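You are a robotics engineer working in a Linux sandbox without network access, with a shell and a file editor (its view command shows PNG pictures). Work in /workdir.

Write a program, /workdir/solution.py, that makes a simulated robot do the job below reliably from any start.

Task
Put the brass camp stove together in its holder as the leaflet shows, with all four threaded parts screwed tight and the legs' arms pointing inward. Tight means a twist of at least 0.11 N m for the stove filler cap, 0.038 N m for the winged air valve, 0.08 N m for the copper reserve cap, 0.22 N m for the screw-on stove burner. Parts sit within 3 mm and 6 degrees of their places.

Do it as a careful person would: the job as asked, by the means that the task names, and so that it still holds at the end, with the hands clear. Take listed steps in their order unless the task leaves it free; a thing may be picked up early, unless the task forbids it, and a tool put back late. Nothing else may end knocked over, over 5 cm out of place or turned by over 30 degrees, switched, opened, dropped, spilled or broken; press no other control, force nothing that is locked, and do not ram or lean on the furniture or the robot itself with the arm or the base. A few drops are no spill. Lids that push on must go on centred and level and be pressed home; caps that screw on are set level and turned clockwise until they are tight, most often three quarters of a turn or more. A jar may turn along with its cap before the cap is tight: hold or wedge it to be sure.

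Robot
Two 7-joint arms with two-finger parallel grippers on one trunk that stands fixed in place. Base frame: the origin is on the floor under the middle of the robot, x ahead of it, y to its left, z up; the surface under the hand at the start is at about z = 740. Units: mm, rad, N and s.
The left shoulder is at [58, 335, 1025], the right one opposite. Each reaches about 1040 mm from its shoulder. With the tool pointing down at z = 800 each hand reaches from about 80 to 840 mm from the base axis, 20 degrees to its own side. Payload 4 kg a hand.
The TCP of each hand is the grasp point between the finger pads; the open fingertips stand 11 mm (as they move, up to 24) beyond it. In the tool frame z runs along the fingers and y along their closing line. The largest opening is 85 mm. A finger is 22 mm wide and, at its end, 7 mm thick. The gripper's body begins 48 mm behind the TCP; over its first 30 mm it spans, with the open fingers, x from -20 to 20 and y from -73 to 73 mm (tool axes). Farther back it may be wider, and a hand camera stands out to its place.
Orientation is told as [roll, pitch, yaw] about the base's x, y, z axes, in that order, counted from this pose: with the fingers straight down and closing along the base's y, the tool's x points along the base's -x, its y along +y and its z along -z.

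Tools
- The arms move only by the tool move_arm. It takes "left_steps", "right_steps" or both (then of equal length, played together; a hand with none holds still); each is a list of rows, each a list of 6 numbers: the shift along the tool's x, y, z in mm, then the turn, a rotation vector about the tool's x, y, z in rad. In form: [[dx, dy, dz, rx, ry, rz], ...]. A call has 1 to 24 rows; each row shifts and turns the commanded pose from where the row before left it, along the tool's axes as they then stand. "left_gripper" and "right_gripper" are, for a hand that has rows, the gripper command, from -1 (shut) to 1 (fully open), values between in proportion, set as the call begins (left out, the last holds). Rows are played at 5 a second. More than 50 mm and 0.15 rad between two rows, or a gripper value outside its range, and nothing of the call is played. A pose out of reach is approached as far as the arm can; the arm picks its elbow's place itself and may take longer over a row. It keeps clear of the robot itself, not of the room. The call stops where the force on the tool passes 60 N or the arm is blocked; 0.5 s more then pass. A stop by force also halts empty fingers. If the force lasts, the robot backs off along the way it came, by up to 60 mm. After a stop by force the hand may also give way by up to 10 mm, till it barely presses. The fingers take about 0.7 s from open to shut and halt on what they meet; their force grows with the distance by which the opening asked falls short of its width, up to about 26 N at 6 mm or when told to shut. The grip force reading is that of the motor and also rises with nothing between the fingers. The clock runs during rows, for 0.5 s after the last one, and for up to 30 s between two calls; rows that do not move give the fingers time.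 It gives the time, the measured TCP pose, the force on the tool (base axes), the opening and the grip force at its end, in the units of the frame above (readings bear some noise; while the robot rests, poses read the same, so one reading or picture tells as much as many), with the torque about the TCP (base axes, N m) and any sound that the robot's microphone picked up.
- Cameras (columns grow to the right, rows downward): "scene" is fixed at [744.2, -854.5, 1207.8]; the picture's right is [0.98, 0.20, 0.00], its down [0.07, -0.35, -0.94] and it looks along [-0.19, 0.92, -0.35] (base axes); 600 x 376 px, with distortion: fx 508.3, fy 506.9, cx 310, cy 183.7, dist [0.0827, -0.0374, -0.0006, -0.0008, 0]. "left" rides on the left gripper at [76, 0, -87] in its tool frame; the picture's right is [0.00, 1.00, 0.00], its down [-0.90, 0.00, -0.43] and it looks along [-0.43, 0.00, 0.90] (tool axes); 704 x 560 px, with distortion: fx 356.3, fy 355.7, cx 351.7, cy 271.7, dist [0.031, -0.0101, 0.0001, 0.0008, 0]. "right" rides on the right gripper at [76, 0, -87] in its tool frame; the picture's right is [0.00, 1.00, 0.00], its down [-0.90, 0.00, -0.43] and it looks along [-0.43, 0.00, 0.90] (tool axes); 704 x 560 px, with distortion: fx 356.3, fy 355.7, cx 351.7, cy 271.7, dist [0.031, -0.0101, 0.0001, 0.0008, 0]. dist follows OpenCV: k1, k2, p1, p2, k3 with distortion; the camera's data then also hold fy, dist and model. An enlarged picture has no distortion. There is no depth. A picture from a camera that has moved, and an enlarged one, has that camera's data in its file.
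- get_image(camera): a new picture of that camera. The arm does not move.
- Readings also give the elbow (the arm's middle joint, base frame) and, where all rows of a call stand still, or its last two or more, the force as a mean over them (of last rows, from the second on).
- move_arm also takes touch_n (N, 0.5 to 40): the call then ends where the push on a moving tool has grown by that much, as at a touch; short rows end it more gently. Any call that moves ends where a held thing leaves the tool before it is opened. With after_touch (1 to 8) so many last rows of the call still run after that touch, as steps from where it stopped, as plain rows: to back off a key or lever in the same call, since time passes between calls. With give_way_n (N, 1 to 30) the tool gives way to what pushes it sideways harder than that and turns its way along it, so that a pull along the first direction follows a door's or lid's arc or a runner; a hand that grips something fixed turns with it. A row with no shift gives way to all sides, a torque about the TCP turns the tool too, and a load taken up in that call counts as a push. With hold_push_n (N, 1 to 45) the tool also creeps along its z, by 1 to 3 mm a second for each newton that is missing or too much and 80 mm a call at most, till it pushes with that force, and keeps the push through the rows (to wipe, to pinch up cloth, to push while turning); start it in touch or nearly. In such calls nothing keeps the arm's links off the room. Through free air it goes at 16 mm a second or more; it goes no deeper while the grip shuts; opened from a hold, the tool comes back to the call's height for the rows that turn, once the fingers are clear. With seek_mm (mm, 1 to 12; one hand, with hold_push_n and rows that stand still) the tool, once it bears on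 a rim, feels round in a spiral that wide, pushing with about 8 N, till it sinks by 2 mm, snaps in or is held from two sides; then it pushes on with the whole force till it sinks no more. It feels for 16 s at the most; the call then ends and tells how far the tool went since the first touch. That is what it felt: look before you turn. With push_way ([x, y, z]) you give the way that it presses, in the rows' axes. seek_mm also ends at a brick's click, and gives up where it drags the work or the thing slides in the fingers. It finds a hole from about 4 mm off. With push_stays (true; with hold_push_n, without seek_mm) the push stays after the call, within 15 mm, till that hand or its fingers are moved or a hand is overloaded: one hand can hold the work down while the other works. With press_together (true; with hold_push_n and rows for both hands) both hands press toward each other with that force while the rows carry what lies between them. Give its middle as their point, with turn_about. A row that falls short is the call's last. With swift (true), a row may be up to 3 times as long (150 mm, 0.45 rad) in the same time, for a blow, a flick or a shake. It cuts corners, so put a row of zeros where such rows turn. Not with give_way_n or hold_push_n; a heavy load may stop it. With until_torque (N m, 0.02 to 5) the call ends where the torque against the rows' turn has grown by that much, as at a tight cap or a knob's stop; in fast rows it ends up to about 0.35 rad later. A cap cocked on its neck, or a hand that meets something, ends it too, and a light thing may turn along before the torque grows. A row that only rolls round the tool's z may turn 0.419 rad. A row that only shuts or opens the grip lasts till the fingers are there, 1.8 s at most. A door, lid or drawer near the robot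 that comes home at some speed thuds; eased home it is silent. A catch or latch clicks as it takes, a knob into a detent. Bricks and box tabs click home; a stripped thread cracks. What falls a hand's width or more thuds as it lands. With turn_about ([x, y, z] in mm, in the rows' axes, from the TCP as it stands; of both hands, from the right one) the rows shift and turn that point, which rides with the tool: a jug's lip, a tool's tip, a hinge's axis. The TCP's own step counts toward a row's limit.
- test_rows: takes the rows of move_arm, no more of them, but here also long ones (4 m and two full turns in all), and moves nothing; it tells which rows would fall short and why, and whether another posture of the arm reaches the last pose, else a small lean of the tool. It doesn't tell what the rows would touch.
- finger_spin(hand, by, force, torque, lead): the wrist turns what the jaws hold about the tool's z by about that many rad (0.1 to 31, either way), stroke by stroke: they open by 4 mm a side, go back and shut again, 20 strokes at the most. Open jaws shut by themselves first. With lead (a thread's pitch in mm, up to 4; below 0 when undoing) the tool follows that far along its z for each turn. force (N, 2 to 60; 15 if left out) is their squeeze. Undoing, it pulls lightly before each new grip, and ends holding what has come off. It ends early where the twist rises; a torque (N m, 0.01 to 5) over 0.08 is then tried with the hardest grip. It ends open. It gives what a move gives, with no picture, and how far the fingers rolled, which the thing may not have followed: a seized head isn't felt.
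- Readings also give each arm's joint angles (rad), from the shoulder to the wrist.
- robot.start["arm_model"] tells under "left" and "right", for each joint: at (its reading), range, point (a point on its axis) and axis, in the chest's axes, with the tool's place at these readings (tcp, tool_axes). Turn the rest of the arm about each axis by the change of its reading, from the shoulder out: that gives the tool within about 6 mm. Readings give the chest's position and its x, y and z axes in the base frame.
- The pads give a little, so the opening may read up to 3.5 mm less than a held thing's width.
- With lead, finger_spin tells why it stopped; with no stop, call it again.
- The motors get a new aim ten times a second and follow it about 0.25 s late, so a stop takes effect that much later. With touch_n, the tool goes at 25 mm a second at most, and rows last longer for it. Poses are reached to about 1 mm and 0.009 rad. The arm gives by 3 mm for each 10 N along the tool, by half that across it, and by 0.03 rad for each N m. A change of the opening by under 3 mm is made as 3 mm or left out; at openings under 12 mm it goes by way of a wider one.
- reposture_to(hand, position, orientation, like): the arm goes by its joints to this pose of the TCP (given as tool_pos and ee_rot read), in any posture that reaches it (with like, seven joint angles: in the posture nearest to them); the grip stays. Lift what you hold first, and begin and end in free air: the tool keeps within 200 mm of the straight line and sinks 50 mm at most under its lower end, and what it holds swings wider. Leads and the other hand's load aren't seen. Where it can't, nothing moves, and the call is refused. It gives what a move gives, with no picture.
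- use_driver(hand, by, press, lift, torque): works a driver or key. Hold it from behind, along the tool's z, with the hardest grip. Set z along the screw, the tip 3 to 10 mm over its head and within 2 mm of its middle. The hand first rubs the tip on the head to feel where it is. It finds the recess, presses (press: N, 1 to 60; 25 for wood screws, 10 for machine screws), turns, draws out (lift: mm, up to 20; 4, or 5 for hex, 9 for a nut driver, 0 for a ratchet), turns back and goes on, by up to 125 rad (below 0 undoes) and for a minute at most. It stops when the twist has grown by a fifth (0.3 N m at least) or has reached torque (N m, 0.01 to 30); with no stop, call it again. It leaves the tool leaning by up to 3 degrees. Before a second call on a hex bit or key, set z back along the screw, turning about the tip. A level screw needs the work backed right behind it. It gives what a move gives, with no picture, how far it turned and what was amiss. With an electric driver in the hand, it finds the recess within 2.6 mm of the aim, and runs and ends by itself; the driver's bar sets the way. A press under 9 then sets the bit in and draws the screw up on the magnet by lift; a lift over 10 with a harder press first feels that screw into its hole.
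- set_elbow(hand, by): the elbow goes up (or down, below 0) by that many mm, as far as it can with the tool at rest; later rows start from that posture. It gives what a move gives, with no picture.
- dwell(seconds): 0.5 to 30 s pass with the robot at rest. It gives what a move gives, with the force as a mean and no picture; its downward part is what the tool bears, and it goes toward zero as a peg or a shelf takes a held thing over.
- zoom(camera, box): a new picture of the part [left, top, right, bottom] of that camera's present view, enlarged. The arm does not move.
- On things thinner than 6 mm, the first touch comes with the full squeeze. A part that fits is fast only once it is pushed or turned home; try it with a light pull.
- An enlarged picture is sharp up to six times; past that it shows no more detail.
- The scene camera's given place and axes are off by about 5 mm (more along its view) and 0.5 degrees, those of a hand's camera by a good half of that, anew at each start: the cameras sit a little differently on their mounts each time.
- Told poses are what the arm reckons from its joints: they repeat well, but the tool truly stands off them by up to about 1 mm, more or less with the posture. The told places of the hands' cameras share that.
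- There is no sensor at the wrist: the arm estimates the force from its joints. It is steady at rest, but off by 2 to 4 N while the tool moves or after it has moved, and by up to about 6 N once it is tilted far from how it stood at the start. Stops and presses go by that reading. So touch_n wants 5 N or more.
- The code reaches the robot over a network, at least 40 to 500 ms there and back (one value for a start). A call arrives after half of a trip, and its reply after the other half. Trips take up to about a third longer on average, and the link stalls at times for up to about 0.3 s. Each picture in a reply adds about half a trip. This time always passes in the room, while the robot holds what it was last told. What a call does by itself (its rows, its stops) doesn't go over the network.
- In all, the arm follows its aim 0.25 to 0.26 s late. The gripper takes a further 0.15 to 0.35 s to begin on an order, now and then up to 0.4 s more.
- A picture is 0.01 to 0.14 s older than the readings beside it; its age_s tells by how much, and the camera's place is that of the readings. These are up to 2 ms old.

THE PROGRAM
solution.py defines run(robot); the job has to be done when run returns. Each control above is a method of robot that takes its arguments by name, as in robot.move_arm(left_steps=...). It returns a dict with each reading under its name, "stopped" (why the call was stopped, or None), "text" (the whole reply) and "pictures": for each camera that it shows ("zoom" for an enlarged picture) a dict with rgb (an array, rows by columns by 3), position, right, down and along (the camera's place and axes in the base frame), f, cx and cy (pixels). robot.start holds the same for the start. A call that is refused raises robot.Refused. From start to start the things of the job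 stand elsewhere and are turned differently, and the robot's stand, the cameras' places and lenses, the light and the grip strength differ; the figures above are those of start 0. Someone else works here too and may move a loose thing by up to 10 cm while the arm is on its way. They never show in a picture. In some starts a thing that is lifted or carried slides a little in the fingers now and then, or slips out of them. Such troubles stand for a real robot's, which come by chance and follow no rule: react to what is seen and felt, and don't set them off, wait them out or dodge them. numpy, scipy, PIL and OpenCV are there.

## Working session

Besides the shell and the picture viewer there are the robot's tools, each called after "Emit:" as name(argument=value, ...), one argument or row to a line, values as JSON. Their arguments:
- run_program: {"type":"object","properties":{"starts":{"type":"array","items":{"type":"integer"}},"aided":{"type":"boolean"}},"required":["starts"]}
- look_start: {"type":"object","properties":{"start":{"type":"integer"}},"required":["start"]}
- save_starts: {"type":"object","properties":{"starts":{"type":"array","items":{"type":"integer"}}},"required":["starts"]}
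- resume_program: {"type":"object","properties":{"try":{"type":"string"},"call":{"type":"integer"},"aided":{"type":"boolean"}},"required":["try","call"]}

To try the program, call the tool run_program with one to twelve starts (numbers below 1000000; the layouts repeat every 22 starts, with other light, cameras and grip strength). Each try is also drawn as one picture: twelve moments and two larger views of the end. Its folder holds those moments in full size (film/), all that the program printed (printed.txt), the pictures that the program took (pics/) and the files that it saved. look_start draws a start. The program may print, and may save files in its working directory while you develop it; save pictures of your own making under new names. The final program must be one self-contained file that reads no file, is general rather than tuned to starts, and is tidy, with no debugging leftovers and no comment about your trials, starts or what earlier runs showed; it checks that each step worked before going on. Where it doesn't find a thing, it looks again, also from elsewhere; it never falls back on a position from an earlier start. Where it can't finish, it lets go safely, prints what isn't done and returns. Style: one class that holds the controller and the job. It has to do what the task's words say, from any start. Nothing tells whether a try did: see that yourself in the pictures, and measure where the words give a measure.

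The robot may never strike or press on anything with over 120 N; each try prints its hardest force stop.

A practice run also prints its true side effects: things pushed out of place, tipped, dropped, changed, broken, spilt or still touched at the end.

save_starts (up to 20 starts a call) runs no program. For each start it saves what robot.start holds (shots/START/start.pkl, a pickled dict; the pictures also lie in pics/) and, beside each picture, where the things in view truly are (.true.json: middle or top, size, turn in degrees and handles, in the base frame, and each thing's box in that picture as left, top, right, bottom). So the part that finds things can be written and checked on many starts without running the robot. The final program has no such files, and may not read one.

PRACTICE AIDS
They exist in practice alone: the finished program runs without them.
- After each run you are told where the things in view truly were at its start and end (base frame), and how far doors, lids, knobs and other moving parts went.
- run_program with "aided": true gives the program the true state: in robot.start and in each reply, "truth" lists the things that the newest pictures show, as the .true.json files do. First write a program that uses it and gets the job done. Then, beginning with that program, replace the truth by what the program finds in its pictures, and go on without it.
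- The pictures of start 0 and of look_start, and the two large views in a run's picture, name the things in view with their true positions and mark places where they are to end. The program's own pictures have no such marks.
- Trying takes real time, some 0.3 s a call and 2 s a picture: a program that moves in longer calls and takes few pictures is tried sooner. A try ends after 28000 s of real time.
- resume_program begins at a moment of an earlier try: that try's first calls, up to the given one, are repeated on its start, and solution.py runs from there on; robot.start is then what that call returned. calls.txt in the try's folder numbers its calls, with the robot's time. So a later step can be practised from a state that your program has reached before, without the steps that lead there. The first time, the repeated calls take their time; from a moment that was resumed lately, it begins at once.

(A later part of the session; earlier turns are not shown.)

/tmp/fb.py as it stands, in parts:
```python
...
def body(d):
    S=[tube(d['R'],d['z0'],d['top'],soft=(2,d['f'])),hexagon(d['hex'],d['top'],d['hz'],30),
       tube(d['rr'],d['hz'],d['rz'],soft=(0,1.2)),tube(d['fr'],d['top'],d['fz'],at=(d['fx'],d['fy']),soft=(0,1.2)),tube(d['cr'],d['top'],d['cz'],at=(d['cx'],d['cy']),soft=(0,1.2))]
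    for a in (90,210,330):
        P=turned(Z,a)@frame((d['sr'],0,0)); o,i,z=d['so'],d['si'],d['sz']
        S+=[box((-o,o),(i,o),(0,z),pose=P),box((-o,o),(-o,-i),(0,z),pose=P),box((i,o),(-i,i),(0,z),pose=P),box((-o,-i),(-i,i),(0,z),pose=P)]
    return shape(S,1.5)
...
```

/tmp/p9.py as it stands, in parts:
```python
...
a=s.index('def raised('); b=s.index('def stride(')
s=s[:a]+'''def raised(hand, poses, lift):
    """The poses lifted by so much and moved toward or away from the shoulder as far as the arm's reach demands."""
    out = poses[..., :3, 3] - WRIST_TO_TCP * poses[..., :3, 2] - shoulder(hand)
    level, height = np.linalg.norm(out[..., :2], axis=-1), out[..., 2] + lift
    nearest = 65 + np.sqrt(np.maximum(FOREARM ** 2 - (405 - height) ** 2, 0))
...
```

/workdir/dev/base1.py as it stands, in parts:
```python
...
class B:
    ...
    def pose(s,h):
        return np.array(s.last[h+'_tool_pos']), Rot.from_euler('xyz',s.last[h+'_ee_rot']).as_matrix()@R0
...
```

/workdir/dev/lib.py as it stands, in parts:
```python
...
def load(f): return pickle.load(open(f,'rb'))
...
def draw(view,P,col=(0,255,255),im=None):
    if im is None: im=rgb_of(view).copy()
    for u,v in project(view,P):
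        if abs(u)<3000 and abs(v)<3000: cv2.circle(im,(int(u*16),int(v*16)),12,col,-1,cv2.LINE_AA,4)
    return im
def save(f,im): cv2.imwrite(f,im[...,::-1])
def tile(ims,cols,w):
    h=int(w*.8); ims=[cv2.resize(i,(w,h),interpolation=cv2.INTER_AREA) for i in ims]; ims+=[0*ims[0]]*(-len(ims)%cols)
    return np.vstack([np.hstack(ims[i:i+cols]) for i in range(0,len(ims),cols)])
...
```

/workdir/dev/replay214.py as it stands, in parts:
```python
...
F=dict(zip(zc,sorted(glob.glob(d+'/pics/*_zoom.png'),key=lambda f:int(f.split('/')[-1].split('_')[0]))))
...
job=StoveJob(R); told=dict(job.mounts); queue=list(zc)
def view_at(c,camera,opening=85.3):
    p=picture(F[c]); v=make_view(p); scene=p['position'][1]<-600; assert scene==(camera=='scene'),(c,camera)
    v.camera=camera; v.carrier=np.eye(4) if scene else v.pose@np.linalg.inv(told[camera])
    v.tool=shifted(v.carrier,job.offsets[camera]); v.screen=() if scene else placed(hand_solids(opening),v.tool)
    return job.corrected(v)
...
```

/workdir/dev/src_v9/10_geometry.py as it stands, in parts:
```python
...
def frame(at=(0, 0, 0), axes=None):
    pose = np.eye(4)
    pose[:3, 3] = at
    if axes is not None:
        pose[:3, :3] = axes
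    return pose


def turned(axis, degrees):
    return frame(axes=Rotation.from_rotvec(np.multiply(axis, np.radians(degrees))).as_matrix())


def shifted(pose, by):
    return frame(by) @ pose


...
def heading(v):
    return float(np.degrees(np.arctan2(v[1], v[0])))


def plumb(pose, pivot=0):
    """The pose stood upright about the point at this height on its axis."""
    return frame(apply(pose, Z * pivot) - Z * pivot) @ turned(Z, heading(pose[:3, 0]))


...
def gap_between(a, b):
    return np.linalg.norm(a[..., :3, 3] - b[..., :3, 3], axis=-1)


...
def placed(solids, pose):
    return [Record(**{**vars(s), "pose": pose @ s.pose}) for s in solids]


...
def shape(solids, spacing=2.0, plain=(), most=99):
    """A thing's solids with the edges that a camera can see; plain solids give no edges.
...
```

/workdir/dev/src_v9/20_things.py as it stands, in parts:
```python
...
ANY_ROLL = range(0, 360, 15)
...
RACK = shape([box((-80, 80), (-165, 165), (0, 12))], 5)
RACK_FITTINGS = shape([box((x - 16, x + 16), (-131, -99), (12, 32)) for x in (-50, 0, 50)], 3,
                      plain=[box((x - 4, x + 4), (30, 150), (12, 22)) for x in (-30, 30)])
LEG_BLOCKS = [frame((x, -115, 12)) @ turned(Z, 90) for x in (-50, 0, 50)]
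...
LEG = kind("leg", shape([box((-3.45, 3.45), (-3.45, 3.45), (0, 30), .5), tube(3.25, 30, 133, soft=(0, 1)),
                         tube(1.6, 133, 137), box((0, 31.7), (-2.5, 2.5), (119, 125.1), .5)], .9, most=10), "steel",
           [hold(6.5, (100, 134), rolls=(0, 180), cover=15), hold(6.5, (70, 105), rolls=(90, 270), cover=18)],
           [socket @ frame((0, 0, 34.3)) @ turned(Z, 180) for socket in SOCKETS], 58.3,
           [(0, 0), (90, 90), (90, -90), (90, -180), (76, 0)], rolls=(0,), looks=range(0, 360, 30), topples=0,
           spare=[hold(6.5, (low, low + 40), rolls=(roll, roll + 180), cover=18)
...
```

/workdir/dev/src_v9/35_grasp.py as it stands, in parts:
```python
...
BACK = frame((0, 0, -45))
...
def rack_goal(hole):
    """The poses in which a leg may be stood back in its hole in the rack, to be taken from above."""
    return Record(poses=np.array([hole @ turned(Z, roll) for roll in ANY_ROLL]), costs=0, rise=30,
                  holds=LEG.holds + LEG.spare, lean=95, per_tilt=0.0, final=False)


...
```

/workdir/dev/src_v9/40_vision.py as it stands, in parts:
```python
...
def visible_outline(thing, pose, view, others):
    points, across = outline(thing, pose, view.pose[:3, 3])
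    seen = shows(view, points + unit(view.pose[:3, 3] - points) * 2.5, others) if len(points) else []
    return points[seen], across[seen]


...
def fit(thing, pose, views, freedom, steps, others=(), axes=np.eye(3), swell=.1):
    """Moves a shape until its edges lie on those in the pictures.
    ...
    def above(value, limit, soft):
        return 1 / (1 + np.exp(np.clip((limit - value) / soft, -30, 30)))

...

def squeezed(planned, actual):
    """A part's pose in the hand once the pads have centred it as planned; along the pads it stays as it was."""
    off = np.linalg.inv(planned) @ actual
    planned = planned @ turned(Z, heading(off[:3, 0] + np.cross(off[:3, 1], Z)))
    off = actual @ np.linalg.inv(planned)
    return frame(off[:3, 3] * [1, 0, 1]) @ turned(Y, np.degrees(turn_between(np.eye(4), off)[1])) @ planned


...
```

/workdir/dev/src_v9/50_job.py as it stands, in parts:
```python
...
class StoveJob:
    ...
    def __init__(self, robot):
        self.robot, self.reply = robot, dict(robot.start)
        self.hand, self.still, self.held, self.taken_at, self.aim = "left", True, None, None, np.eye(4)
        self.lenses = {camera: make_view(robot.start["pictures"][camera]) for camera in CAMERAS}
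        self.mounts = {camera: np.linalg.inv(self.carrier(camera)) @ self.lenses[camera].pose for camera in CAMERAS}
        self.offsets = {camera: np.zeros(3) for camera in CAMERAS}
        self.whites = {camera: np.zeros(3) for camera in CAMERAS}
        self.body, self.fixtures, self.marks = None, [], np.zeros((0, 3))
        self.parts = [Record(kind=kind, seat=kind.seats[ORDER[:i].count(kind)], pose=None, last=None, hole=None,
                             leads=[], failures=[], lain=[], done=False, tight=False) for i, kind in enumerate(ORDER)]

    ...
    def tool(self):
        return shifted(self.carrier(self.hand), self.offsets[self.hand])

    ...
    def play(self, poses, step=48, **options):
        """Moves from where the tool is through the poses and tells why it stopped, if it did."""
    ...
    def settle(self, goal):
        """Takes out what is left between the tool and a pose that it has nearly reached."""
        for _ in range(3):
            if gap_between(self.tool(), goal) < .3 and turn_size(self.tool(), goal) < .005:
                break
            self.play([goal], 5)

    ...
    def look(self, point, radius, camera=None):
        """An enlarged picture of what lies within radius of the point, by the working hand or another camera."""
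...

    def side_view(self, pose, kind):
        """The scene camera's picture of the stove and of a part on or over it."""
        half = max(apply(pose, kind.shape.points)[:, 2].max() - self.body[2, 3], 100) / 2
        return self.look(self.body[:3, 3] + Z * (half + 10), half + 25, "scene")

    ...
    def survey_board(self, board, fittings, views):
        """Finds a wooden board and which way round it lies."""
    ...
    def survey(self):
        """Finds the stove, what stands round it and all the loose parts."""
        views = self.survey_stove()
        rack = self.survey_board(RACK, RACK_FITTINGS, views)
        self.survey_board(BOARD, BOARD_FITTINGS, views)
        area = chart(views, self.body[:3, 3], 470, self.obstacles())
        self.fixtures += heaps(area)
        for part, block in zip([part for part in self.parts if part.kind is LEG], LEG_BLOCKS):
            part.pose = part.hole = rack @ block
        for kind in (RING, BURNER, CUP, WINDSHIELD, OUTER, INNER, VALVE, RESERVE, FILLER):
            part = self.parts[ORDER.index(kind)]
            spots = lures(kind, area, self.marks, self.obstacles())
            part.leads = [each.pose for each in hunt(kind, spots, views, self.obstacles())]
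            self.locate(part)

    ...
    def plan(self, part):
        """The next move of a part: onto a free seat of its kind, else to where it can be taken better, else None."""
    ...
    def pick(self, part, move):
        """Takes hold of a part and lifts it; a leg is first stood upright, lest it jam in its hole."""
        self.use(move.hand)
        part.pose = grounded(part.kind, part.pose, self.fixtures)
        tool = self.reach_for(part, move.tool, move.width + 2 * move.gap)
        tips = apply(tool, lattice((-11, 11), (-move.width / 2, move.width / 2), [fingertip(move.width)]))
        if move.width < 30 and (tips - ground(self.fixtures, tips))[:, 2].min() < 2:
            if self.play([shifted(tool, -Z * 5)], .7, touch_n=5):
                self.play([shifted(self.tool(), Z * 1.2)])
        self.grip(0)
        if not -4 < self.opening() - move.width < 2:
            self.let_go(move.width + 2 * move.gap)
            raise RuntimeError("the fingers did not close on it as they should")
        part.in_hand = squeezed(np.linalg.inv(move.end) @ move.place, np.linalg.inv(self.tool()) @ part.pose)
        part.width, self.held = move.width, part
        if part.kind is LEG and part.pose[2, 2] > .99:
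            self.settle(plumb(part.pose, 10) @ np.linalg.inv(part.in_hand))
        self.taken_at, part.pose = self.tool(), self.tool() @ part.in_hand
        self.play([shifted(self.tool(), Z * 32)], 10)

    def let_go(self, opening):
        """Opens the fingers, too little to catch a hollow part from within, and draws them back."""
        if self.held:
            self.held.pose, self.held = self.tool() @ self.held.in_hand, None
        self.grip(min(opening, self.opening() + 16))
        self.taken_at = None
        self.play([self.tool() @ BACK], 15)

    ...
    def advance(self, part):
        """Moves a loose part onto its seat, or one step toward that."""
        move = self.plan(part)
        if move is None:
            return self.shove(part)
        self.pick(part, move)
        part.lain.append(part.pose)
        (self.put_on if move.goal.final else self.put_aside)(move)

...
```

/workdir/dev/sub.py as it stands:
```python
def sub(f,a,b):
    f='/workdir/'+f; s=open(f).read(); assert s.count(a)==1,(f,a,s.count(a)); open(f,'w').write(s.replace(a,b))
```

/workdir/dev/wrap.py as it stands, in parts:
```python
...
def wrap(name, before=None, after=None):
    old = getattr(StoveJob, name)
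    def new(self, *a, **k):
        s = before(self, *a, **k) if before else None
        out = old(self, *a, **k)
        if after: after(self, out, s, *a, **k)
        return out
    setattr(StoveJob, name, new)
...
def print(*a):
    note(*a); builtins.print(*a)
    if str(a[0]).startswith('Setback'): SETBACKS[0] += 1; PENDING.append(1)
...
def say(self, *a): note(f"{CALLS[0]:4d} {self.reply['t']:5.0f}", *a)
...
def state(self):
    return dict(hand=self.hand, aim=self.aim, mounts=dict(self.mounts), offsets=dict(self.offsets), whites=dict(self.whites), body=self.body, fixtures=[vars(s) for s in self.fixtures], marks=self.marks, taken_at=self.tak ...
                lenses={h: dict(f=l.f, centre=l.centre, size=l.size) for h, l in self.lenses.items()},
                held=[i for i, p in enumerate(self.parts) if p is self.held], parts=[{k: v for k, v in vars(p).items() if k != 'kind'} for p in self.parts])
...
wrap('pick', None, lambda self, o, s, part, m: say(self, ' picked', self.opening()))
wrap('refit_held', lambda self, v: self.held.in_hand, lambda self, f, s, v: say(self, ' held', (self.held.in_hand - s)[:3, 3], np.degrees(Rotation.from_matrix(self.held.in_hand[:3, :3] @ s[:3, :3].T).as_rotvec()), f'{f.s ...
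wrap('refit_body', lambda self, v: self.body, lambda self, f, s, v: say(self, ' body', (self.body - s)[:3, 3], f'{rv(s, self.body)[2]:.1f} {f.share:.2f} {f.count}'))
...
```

View /tmp/a.png

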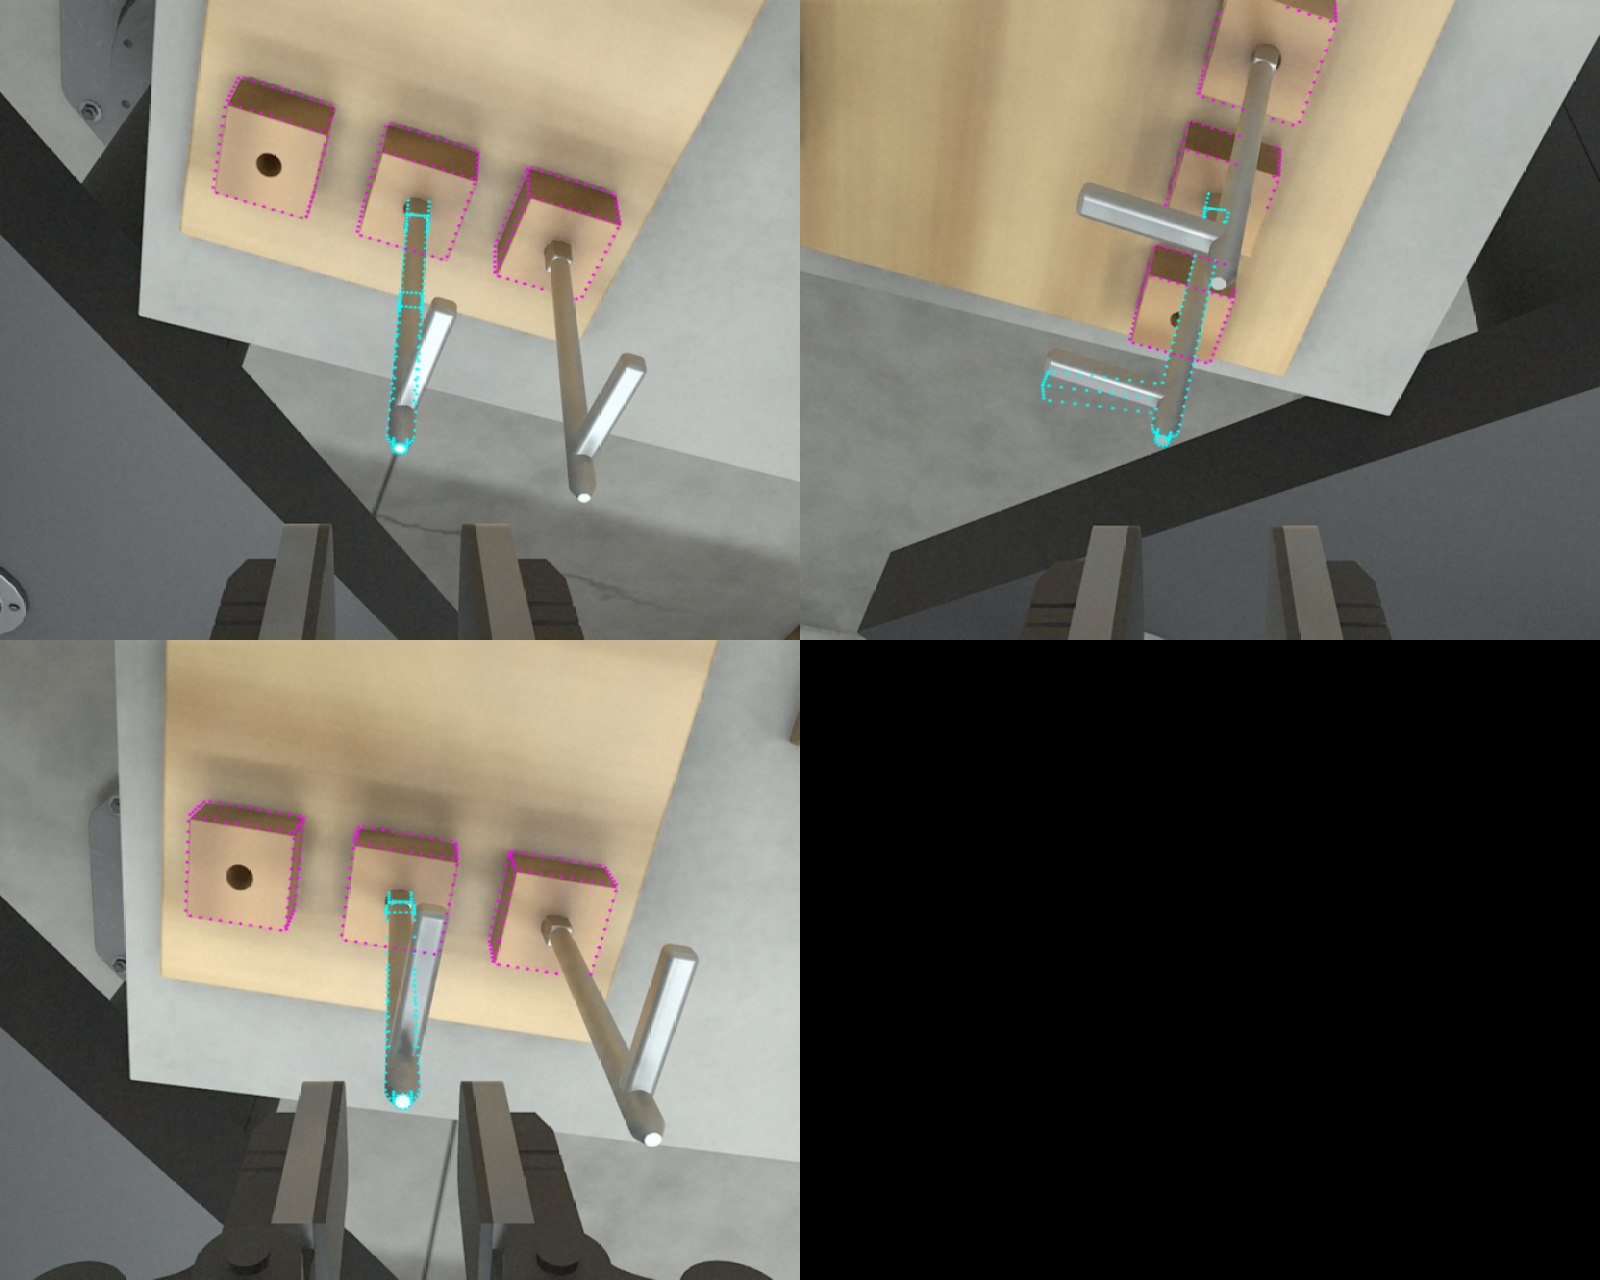

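```bash
cd /workdir; cat > dev/probe_lift2.py <<'E'
import numpy as np
from scipy.spatial.transform import Rotation
TESTS = [((0, 0), -9), ((0, 0), -4), ((0, 2), 0), ((2, 2), 0), ((0, 0), 0)]
def run(robot):
    r = dict(robot.start); hand = 'left'
    def axes(): return Rotation.from_euler('xyz', r[hand + '_ee_rot']).as_matrix() @ np.diag([-1., 1, -1])
    P0, R0 = np.array(r['left_tool_pos']), axes()
    def go(d, yaw, n=2):
        for _ in range(2):
            R = axes(); G = Rotation.from_euler('z', yaw, degrees=True).as_matrix() @ R0
            r.update(robot.move_arm(left_steps=[[*(R.T @ (P0 + d - r['left_tool_pos']) / n), *(Rotation.from_matrix(R.T @ G).as_rotvec() / n)]] * n))
    def show(tag):
        r.update(robot.zoom(camera='scene', box=[190, 110, 390, 235]))
        print(tag, *[np.round(r[hand + '_' + k], 2).tolist() for k in ('tool_pos', 'wrist_force', 'moment')],
              [(t['centre'], t.get('yaw')) for t in r.get('truth', []) if 'frame' in t['name'] or 'leg' in t['name'] and t['centre'][0] < 355])
    for (x, y), yaw in TESTS:
        go(np.array([x, y, 0]), yaw); show(f'set {x} {y} {yaw}')
        go(np.array([x, y, 12]), yaw); show('   up')
        go(np.array([x, y, 0]), yaw)
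E
cp dev/probe_lift2.py solution.py
```

```text
(no output)
```

Emit:
resume_program(
  try="050_start214",
  call=805,
  aided=true,
)

```text
start 214: the program ran to its end; ended at 1456 s after 40 calls; force stops 0; side effects: st leg1 is still touched; picture: runs/053_start214/film.png
truly, at the start (base frame, mm): spirit cup middle [368.0, -14.0, 746.0], turned -116.0 degrees; inner flame cap middle [461.0, -61.0, 749.0], turned -123.0 degrees; black outer flame cap middle [655.0, -260.0, 757.0], turned -35.0 degrees; stove windshield middle [356.0, 186.0, 787.0], turned -47.0 degrees; stove leg middle [303.0, 150.0, 820.0], turned -137.0 degrees; stove leg middle [337.0, 114.0, 820.0], turned -137.0 degrees; stove leg middle [372.0, 77.0, 820.0], turned -137.0 degrees; iron pot ring middle [474.0, 243.0, 768.0], turned -47.0 degrees; stove filler cap middle [776.0, -187.0, 751.0], turned -38.0 degrees; winged air valve middle [692.0, 137.0, 746.0], turned -33.0 degrees; copper reserve cap middle [509.0, -17.0, 749.0], turned -21.0 degrees; screw-on stove burner middle [424.0, 9.0, 757.0], turned 166.0 degrees; stove frame board middle [409.0, 181.0, 756.0], turned -47.0 degrees; brass stove body middle [575.0, 57.0, 796.0], turned -45.0 degrees; stove leaflet middle [766.0, 276.0, 873.0], turned -42.0 degrees; stove burner board middle [702.0, -102.0, 751.0], turned -44.0 degrees
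truly, at the end (base frame, mm): spirit cup middle [565.0, 57.0, 833.0], turned 168.0 degrees; black outer flame cap middle [565.0, 56.0, 882.0], turned -18.0 degrees; stove windshield middle [566.0, 56.0, 850.0], turned -62.0 degrees; stove leg middle [606.0, 96.0, 851.0], turned 44.0 degrees; stove leg middle [333.0, 109.0, 822.0], turned -133.0 degrees; stove leg middle [368.0, 72.0, 820.0], turned -136.0 degrees; iron pot ring middle [468.0, 240.0, 768.0], turned -46.0 degrees; stove filler cap middle [534.0, 25.0, 828.0], turned -1.0 degrees; winged air valve middle [534.0, 25.0, 842.0], turned 179.0 degrees; screw-on stove burner middle [566.0, 57.0, 857.0], turned -152.0 degrees; stove frame board middle [404.0, 177.0, 756.0], turned -46.0 degrees; brass stove body middle [575.0, 57.0, 796.0], turned -46.0 degrees; stove burner board middle [702.0, -102.0, 751.0], turned -44.0 degrees
set 0 0 -9 [324.9, 100.1, 876.4] [-2.8, 0.6, 0.6] [-0.21, -0.18, -0.07] [([336.0, 111.0, 821.0], -137.0), ([409.0, 181.0, 756.0], -47.0)]
   up [325.3, 101.0, 889.1] [-1.5, 1.4, 0.2] [-0.39, -0.05, -0.18] [([336.0, 111.0, 833.0], -136.0), ([409.0, 181.0, 756.0], -47.0)]
set 0 0 -4 [324.9, 100.3, 876.5] [2.1, 2.8, -0.3] [-0.17, 0.08, 0.01] [([335.0, 112.0, 821.0], -132.0), ([409.0, 181.0, 756.0], -47.0)]
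   up [325.3, 101.1, 888.2] [-1.8, 2.2, -1.7] [-0.27, -0.22, -0.15] [([335.0, 112.0, 832.0], -132.0), ([409.0, 181.0, 756.0], -47.0)]
set 0 2 0 [325.0, 102.0, 876.3] [-0.2, -1.4, -1.1] [-0.33, -0.19, -0.05] [([334.0, 113.0, 821.0], -128.0), ([409.0, 181.0, 756.0], -47.0)]
   up [325.1, 102.7, 888.8] [0.2, 0.9, -5.9] [0.02, -0.1, -0.3] [([333.0, 113.0, 833.0], -130.0), ([406.0, 179.0, 763.0], -46.0)]
set 2 2 0 [326.3, 103.5, 875.3] [-7.8, -1.1, 16.8] [0.06, -0.22, -0.21] [([335.0, 112.0, 820.0], -136.0), ([406.0, 179.0, 756.0], -46.0)]
   up [327.7, 104.1, 889.5] [1.1, 2.1, 0.9] [0.16, -0.01, -0.16] [([336.0, 114.0, 835.0], -128.0), ([409.0, 181.0, 756.0], -46.0)]
set 0 0 0 [325.2, 101.4, 875.1] [3.5, 0.3, 1.9] [0.2, -0.31, 0.15] [([334.0, 112.0, 821.0], -128.0), ([409.0, 181.0, 756.0], -46.0)]
   up [325.3, 100.6, 890.7] [-2.7, 0.4, 2.2] [-0.37, -0.15, -0.22] [([333.0, 110.0, 836.0], -128.0), ([404.0, 177.0, 756.0], -46.0)]
```

```bash
cd /workdir; cp dev/solution_050.py solution.py
```

```text
(no output)
```

```bash
cd /workdir; cat > dev/probe_lift3.py <<'E'
import numpy as np
from scipy.spatial.transform import Rotation
def run(robot):
    r = dict(robot.start); hand = 'left'
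    def axes(): return Rotation.from_euler('xyz', r[hand + '_ee_rot']).as_matrix() @ np.diag([-1., 1, -1])
    P0, R0 = np.array(r['left_tool_pos']), axes()
    def go(d, yaw, n=4, times=2, **k):
        for _ in range(times):
            R = axes(); G = Rotation.from_euler('z', yaw, degrees=True).as_matrix() @ R0
            r.update(robot.move_arm(left_steps=[[*(R.T @ (P0 + d - r['left_tool_pos']) / n), *(Rotation.from_matrix(R.T @ G).as_rotvec() / n)]] * n, **k))
    def show(tag):
        r.update(robot.zoom(camera='scene', box=[190, 110, 390, 235]))
        print(tag, *[np.round(r[hand + '_' + k], 1).tolist() for k in ('tool_pos', 'wrist_force')],
              [(t['centre'], t.get('yaw')) for t in r.get('truth', []) if 'frame' in t['name'] or 'leg' in t['name'] and t['centre'][0] < 355])
    go(np.array([.5, 1, 0]), -9); go(np.array([.5, 1, 32]), -9); r.update(robot.dwell(seconds=.5)); show('clean')
    r.update(robot.zoom(camera=hand, box=[176, 140, 528, 420]))
    for yaw in (0, 90, 45, 30, 22.5, 15, -15):
        go(np.array([.5, 1, 26]), yaw - 9, 14)
        go(np.array([.5, 1, 1]), yaw - 9, 12, 1, touch_n=5); show(f'down {yaw}')
        go(np.array([.5, 1, 26]), yaw - 9, 4, 1); show('      up')
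E
cp dev/probe_lift3.py solution.py; grep -h -A9 "== leg" runs/04[3-9]*/log.txt | grep "plan . \[" | grep " 0 cost" | head
```

```text
1197  2607  plan r [358.6 -39.3 752. ] 0 cost 23 w 6 gap 6 lean 40/40 tip [-0.  -5.1 45.9] 44s
```

Emit:
resume_program(
  try="050_start214",
  call=805,
  aided=true,
)

```text
start 214: the program ran to its end; ended at 1506 s after 49 calls; force stops 0; side effects: st leg1 is still touched; picture: runs/054_start214/film.png
truly, at the start (base frame, mm): spirit cup middle [368.0, -14.0, 746.0], turned -116.0 degrees; inner flame cap middle [461.0, -61.0, 749.0], turned -123.0 degrees; black outer flame cap middle [655.0, -260.0, 757.0], turned -35.0 degrees; stove windshield middle [356.0, 186.0, 787.0], turned -47.0 degrees; stove leg middle [303.0, 150.0, 820.0], turned -137.0 degrees; stove leg middle [337.0, 114.0, 820.0], turned -137.0 degrees; stove leg middle [372.0, 77.0, 820.0], turned -137.0 degrees; iron pot ring middle [474.0, 243.0, 768.0], turned -47.0 degrees; stove filler cap middle [776.0, -187.0, 751.0], turned -38.0 degrees; winged air valve middle [692.0, 137.0, 746.0], turned -33.0 degrees; copper reserve cap middle [509.0, -17.0, 749.0], turned -21.0 degrees; screw-on stove burner middle [424.0, 9.0, 757.0], turned 166.0 degrees; stove frame board middle [409.0, 181.0, 756.0], turned -47.0 degrees; brass stove body middle [575.0, 57.0, 796.0], turned -45.0 degrees; stove leaflet middle [766.0, 276.0, 873.0], turned -42.0 degrees; stove burner board middle [702.0, -102.0, 751.0], turned -44.0 degrees
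truly, at the end (base frame, mm): spirit cup middle [565.0, 57.0, 833.0], turned 168.0 degrees; black outer flame cap middle [565.0, 56.0, 882.0], turned -18.0 degrees; stove windshield middle [566.0, 56.0, 850.0], turned -62.0 degrees; stove leg middle [606.0, 96.0, 851.0], turned 44.0 degrees; stove leg middle [337.0, 109.0, 846.0], turned -151.0 degrees; stove leg middle [372.0, 77.0, 820.0], turned -137.0 degrees; iron pot ring middle [474.0, 243.0, 768.0], turned -47.0 degrees; stove filler cap middle [534.0, 25.0, 828.0], turned -1.0 degrees; winged air valve middle [534.0, 25.0, 842.0], turned 179.0 degrees; screw-on stove burner middle [566.0, 57.0, 857.0], turned -152.0 degrees; stove frame board middle [409.0, 181.0, 756.0], turned -47.0 degrees; brass stove body middle [575.0, 57.0, 796.0], turned -46.0 degrees
clean [325.9, 101.8, 908.1] [0.0, 1.3, -1.3] [([336.0, 112.0, 852.0], -137.0), ([409.0, 181.0, 756.0], -47.0)]
down 0 [325.6, 101.9, 877.4] [0.6, -0.3, -1.0] [([336.0, 112.0, 821.0], -137.0), ([409.0, 181.0, 756.0], -47.0)]
      up [325.3, 102.1, 902.6] [0.4, -0.2, -2.0] [([336.0, 112.0, 847.0], -137.0), ([409.0, 181.0, 756.0], -47.0)]
down 90 [325.5, 101.9, 877.2] [-0.2, 0.7, 0.2] [([316.0, 112.0, 821.0], -46.0), ([409.0, 181.0, 756.0], -47.0)]
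      up [326.0, 101.9, 903.7] [0.3, 0.4, -1.8] [([316.0, 112.0, 848.0], -47.0), ([409.0, 181.0, 756.0], -47.0)]
down 45 [325.8, 101.9, 895.6] [-2.5, 1.4, -1.8] [([326.0, 116.0, 840.0], -91.0), ([409.0, 181.0, 756.0], -47.0)]
      up [326.0, 101.7, 903.2] [-2.2, 1.4, -2.7] [([326.0, 116.0, 847.0], -91.0), ([409.0, 181.0, 756.0], -47.0)]
down 30 [325.7, 101.5, 895.8] [0.2, 1.4, -1.9] [([330.0, 115.0, 840.0], -106.0), ([409.0, 181.0, 756.0], -47.0)]
      up [326.4, 102.1, 902.4] [0.6, 1.4, -1.8] [([330.0, 116.0, 846.0], -106.0), ([409.0, 181.0, 756.0], -47.0)]
down 22.5 [325.7, 101.4, 895.3] [-0.2, -0.9, -1.5] [([331.0, 115.0, 840.0], -114.0), ([409.0, 181.0, 756.0], -47.0)]
      up [325.8, 101.6, 902.5] [-0.1, 0.3, -1.5] [([332.0, 115.0, 846.0], -114.0), ([409.0, 181.0, 756.0], -47.0)]
down 15 [325.6, 102.0, 895.1] [-0.1, 2.3, 0.1] [([333.0, 114.0, 839.0], -121.0), ([409.0, 181.0, 756.0], -47.0)]
      up [326.5, 102.3, 903.0] [-0.2, 2.4, -0.2] [([334.0, 115.0, 847.0], -121.0), ([409.0, 181.0, 756.0], -47.0)]
down -15 [325.3, 101.5, 895.1] [0.9, 0.8, 0.5] [([338.0, 109.0, 839.0], -151.0), ([409.0, 181.0, 756.0], -47.0)]
      up [324.7, 101.8, 902.1] [1.5, 1.4, 0.9] [([337.0, 109.0, 846.0], -151.0), ([409.0, 181.0, 756.0], -47.0)]
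```

```bash
cd /workdir; cp dev/solution_050.py solution.py
```

```text
(no output)
```

```bash
cd /workdir; export OMP_NUM_THREADS=1 OPENBLAS_NUM_THREADS=1; ls runs/054_start214/pics | head -4; cat > /tmp/s.py <<'E'
exec(open('/workdir/dev/sub.py').read())
sub('src/35_grasp.py','''    """The poses in which a leg may be stood back in its hole in the rack, to be taken from above."""
    return Record(poses=np.array([hole @ turned(Z, roll) for roll in ANY_ROLL]), costs=0, rise=30,
                  holds=LEG.holds + LEG.spare, lean=95, per_tilt=0.0, final=False)
''','''    """The poses in which a leg may be stood back in its square hole in the rack, to be taken from above."""
    return Record(poses=np.array([hole @ turned(Z, roll) for roll in range(0, 360, 90)]), costs=0, rise=30,
                  holds=LEG.holds + LEG.spare, lean=95, per_tilt=0.0, final=False)


def in_rack(part):
    return part.kind is LEG and gap_between(part.pose, part.hole) < 12 and part.pose[2, 2] > .99


def squared(part):
    """The pose of a part; a leg in the rack is taken to stand square in its hole, as it binds there if twisted."""
    if not in_rack(part):
        return part.pose
    return part.pose @ turned(Z, 45 - (heading(part.pose[:3, 0]) - heading(part.hole[:3, 0]) + 45) % 90)
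''')
sub('src/40_vision.py','''def squeezed(planned, actual):
''','''def rack_has_risen(rack, lift, view, others):
    """Tells whether a picture shows the rack's blocks lifted by so much rather than where they were."""
    low, high = (fit(RACK_FITTINGS, shifted(rack, Z * by), [view], freedom, (2, 1.5, 1, .6, .5), others)
                 for by, freedom in ((0, (3, 3, 0, 0, 0, 1)), (lift, (2, 2, 2, 5, 5, 2))))
    return high.share > low.share + .1


def squeezed(planned, actual):
''')
E
python3 /tmp/s.py; cat > /tmp/l.py <<'E'
__name__='x'
exec(open('/workdir/dev/replay214.py').read())
job.mounts,job.offsets,job.whites,job.body,rack,fx,job.marks=load('/workdir/dev/cal214.pkl')
legs=[rack@b for b in LEG_BLOCKS]; ims=[]
G=lambda r:sorted(glob.glob(f'/workdir/runs/{r}_start214/pics/*_zoom.png'))
for f,up in ((G('051')[1],0),(G('051')[3],32),(G('054')[1],32)):
    F[0]=f; v=view_at(0,'left',6.4); others=placed(LEG.solids if 0 else LEG.shape.solids,shifted(legs[1],Z*up))+placed(LEG.shape.solids,legs[2])
    low,high=(fit(RACK_FITTINGS,shifted(rack,Z*by),[v],freedom,(2,1.5,1,.6,.5),others) for by,freedom in ((0,(3,3,0,0,0,1)),(32,(2,2,2,5,5,2))))
    print(f[-30:],v.tool[:3,3],'low %.2f %d high %.2f %d'%(low.share,low.count,high.share,high.count),rack_has_risen(rack,32,v,others))
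    im=draw(v,visible_outline(RACK_FITTINGS,low.pose,v,others)[0]); ims.append(draw(v,visible_outline(RACK_FITTINGS,high.pose,v,others)[0],(255,0,255),im))
save('/tmp/a.png',tile(ims,3,560))
E
python3 /tmp/l.py
```

```text
865_zoom.json
865_zoom.png
866_zoom.json
866_zoom.png
051_start214/pics/860_zoom.png [324.56 100.47 876.83] low 0.72 207 high 0.32 194 False
051_start214/pics/864_zoom.png [323.62  99.5  909.63] low 0.18 211 high 0.42 208 True
054_start214/pics/866_zoom.png [325.15 101.78 908.49] low 0.74 212 high 0.35 211 False
```

View /tmp/a.png

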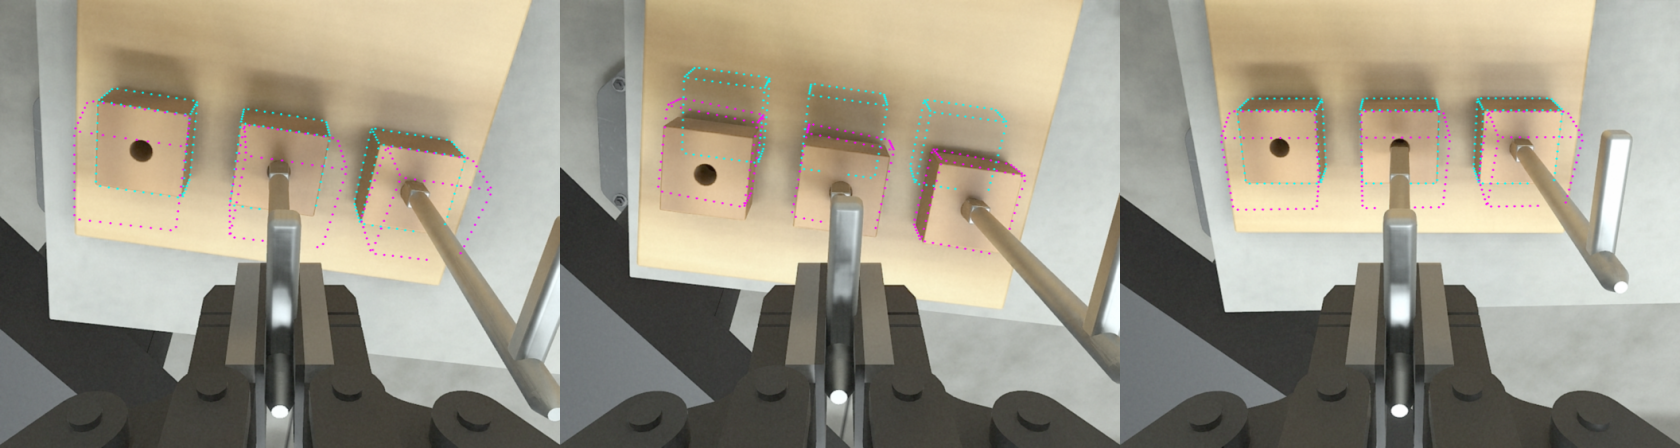

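```bash
cd /workdir; export OMP_NUM_THREADS=1 OPENBLAS_NUM_THREADS=1; cat > /tmp/s.py <<'E'
exec(open('/workdir/dev/sub.py').read())
s=open('/workdir/src/40_vision.py').read(); a=s.index('def rack_has_risen'); b=s.index('def squeezed(')
open('/workdir/src/40_vision.py','w').write(s[:a]+s[b:])
sub('src/50_job.py','''        self.body, self.fixtures, self.marks = None, [], np.zeros((0, 3))
''','''        self.body, self.rack, self.fixtures, self.marks = None, None, [], np.zeros((0, 3))
''')
sub('src/50_job.py','''        rack = self.survey_board(RACK''','''        self.rack = self.survey_board(RACK''')
sub('src/50_job.py','''part.hole = rack @ block''','''part.hole = self.rack @ block''')
sub('src/50_job.py','''        """Takes hold of a part and lifts it; a leg is first stood upright, lest it jam in its hole."""''',
'''        """Takes hold of a part; a leg is then stood upright and square, lest it jam in its hole."""''')
sub('src/50_job.py','''            self.settle(plumb(part.pose, 10) @ np.linalg.inv(part.in_hand))
        self.taken_at, part.pose = self.tool(), self.tool() @ part.in_hand
        self.play([shifted(self.tool(), Z * 32)], 10)
''','''            self.settle(plumb(squared(part), 10) @ np.linalg.inv(part.in_hand))
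        self.taken_at, part.pose = self.tool(), self.tool() @ part.in_hand

    def lift(self, move):
        """Lifts the held part; a leg that brings the rack along is lowered again and let go."""
        before = self.look_at_rack(self.rack) if in_rack(self.held) else None
        self.play([shifted(self.tool(), Z * 32)], 10)
        if before and self.look_at_rack(before.pose).share < .55 * before.share:
            self.play([self.taken_at], 4, touch_n=9)
            self.let_go(move.width + 2 * move.gap)
            raise RuntimeError("it is stuck in the rack")
''')
sub('src/50_job.py','''        self.pick(part, move)
        part.lain''','''        self.pick(part, move)
        self.lift(move)
        part.lain''')
sub('src/50_job.py','''        move = self.plan(part)
        if move is None:''','''        part.pose = squared(part)
        move = self.plan(part)
        if move is None:''')
sub('src/50_job.py','''    def side_view(self, pose, kind):
''','''    def look_at_rack(self, pose):
        """The fit, near this pose, of the rack's blocks round the hole of the held leg."""
        view = self.look(self.held.hole[:3, 3] + Z * 20, 80)
        return fit(RACK_FITTINGS, pose, [view], (3, 3, 0, 0, 0, 1), (3, 2, 1.5, 1, .6, .5))

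    def side_view(self, pose, kind):
''')
sub('dev/wrap.py','marks=self.marks, taken_at','marks=self.marks, rack=self.rack, taken_at')
sub('dev/wrap.py',"wrap('refit_held',","wrap('look_at_rack', None, lambda self, f, s, P: say(self, f' rack {f.share:.2f} {f.count}', (f.pose - P)[:3, 3]))\nwrap('refit_held',")
E
python3 /tmp/s.py; cat > /tmp/l.py <<'E'
__name__='x'
exec(open('/workdir/dev/replay214.py').read())
import zlib,base64
job.mounts,job.offsets,job.whites,job.body,rack,fx,job.marks=load('/workdir/dev/cal214.pkl')
G=lambda r:sorted(glob.glob(f'/workdir/runs/{r}_start214/pics/*_zoom.png'))
for f in (G('051')[1],G('051')[3],G('051')[5],G('054')[1]):
    F[0]=f; v=view_at(0,'left',6.4); x=fit(RACK_FITTINGS,rack,[v],(3,3,0,0,0,1),(3,2,1.5,1,.6,.5)); print(f[-28:],round(x.share,2),x.count,(x.pose-rack)[:3,3])
for p in job.parts[:9]: p.pose=job.body@p.seat; p.done=p.tight=True
legs=[p for p in job.parts if p.kind is LEG]
for p,b in zip(legs,LEG_BLOCKS): p.hole=rack@b
for p in legs[1:]: p.pose=p.hole
# first leg stands at yaw 44
k=int(np.argmin([gap_between(job.body@p.seat,frame((616,107,783))) for p in legs])); legs[0].seat,legs[k].seat=legs[k].seat,legs[0].seat; legs[0].pose=job.body@legs[0].seat
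job.parts[-1].pose=frame((474,243,762))@turned(Z,-47)
S=dict(hand='left',aim=np.eye(4),mounts=job.mounts,offsets=job.offsets,whites=job.whites,body=job.body,rack=rack,fixtures=fx,marks=job.marks,taken_at=None,
       lenses={h:dict(f=l.f,centre=l.centre,size=l.size) for h,l in job.lenses.items()},held=[],parts=[{k:v for k,v in vars(p).items() if k!='kind'} for p in job.parts])
open('/workdir/dev/jam214.py','w').write('RESUME = %r\n'%base64.b64encode(zlib.compress(pickle.dumps((805,S)))).decode()+'''
def FIX(job):
    part = job.parts[9]; part.pose = frame((324.3, 101.7, 752.2)) @ turned(Z, 53)
    part.in_hand, part.width, job.held, job.taken_at = np.linalg.inv(job.tool()) @ part.pose, 6.5, part, job.tool()
    try: job.lift(Record(width=6.5, gap=6)); print('NOT DETECTED')
    except RuntimeError as e: print('Setback', e); part.failures.append((job.hand, job.tool() @ BACK))
''')
E
python3 /tmp/l.py; ./build.sh dev/wrap.py dev/jam214.py
```

```text
1_start214/pics/860_zoom.png 0.7 218 [-0.02 -0.75  0.  ]
1_start214/pics/864_zoom.png 0.17 218 [-0.2  -0.26 -0.  ]
1_start214/pics/868_zoom.png 0.14 218 [-10.45  -2.58   0.  ]
4_start214/pics/866_zoom.png 0.72 218 [-0.09 -0.32  0.  ]
```

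Emit:
resume_program(
  try="050_start214",
  call=805,
  aided=true,
)

```text
start 214: the program ran to its end; ended at 3261 s after 620 calls; force stops 0; side effects: none; picture: runs/055_start214/film.png
truly, at the start (base frame, mm): spirit cup middle [368.0, -14.0, 746.0], turned -116.0 degrees; inner flame cap middle [461.0, -61.0, 749.0], turned -123.0 degrees; black outer flame cap middle [655.0, -260.0, 757.0], turned -35.0 degrees; stove windshield middle [356.0, 186.0, 787.0], turned -47.0 degrees; stove leg middle [303.0, 150.0, 820.0], turned -137.0 degrees; stove leg middle [337.0, 114.0, 820.0], turned -137.0 degrees; stove leg middle [372.0, 77.0, 820.0], turned -137.0 degrees; iron pot ring middle [474.0, 243.0, 768.0], turned -47.0 degrees; stove filler cap middle [776.0, -187.0, 751.0], turned -38.0 degrees; winged air valve middle [692.0, 137.0, 746.0], turned -33.0 degrees; copper reserve cap middle [509.0, -17.0, 749.0], turned -21.0 degrees; screw-on stove burner middle [424.0, 9.0, 757.0], turned 166.0 degrees; stove frame board middle [409.0, 181.0, 756.0], turned -47.0 degrees; brass stove body middle [575.0, 57.0, 796.0], turned -45.0 degrees; stove leaflet middle [766.0, 276.0, 873.0], turned -42.0 degrees; stove burner board middle [702.0, -102.0, 751.0], turned -44.0 degrees
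truly, at the end (base frame, mm): spirit cup middle [565.0, 56.0, 833.0], turned 168.0 degrees; black outer flame cap middle [565.0, 56.0, 882.0], turned -18.0 degrees; stove windshield middle [566.0, 56.0, 850.0], turned -62.0 degrees; stove leg middle [605.0, 95.0, 851.0], turned 45.0 degrees; stove leg middle [512.0, 71.0, 851.0], turned 165.0 degrees; stove leg middle [580.0, 2.0, 851.0], turned -74.0 degrees; iron pot ring middle [566.0, 56.0, 914.0], turned -165.0 degrees; stove filler cap middle [533.0, 24.0, 828.0], turned -1.0 degrees; winged air valve middle [533.0, 24.0, 842.0], turned 180.0 degrees; screw-on stove burner middle [565.0, 56.0, 857.0], turned -151.0 degrees; light switch rocker middle [802.0, 660.0, 1193.0], turned to 7.0 degrees (shut -7.0, open 7.0); door lever middle [609.0, 907.0, 1021.0], turned to -0.0 degrees (shut 0.0, open 40.0)
truly, parts that move: light switch rocker turns from -7 (shut) to 7 (open) degrees: 7 at the start, 7 to 7 on the way, 7 at the end; door lever turns from 0 (shut) to 40 (open) degrees: -0 at the start, -0 to -0 on the way, -0 at the end
Setback it is stuck in the rack
Stopped: TIME.
Not done: seating the pot ring.
calls 1425 real 2855 sim 3260.6
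```

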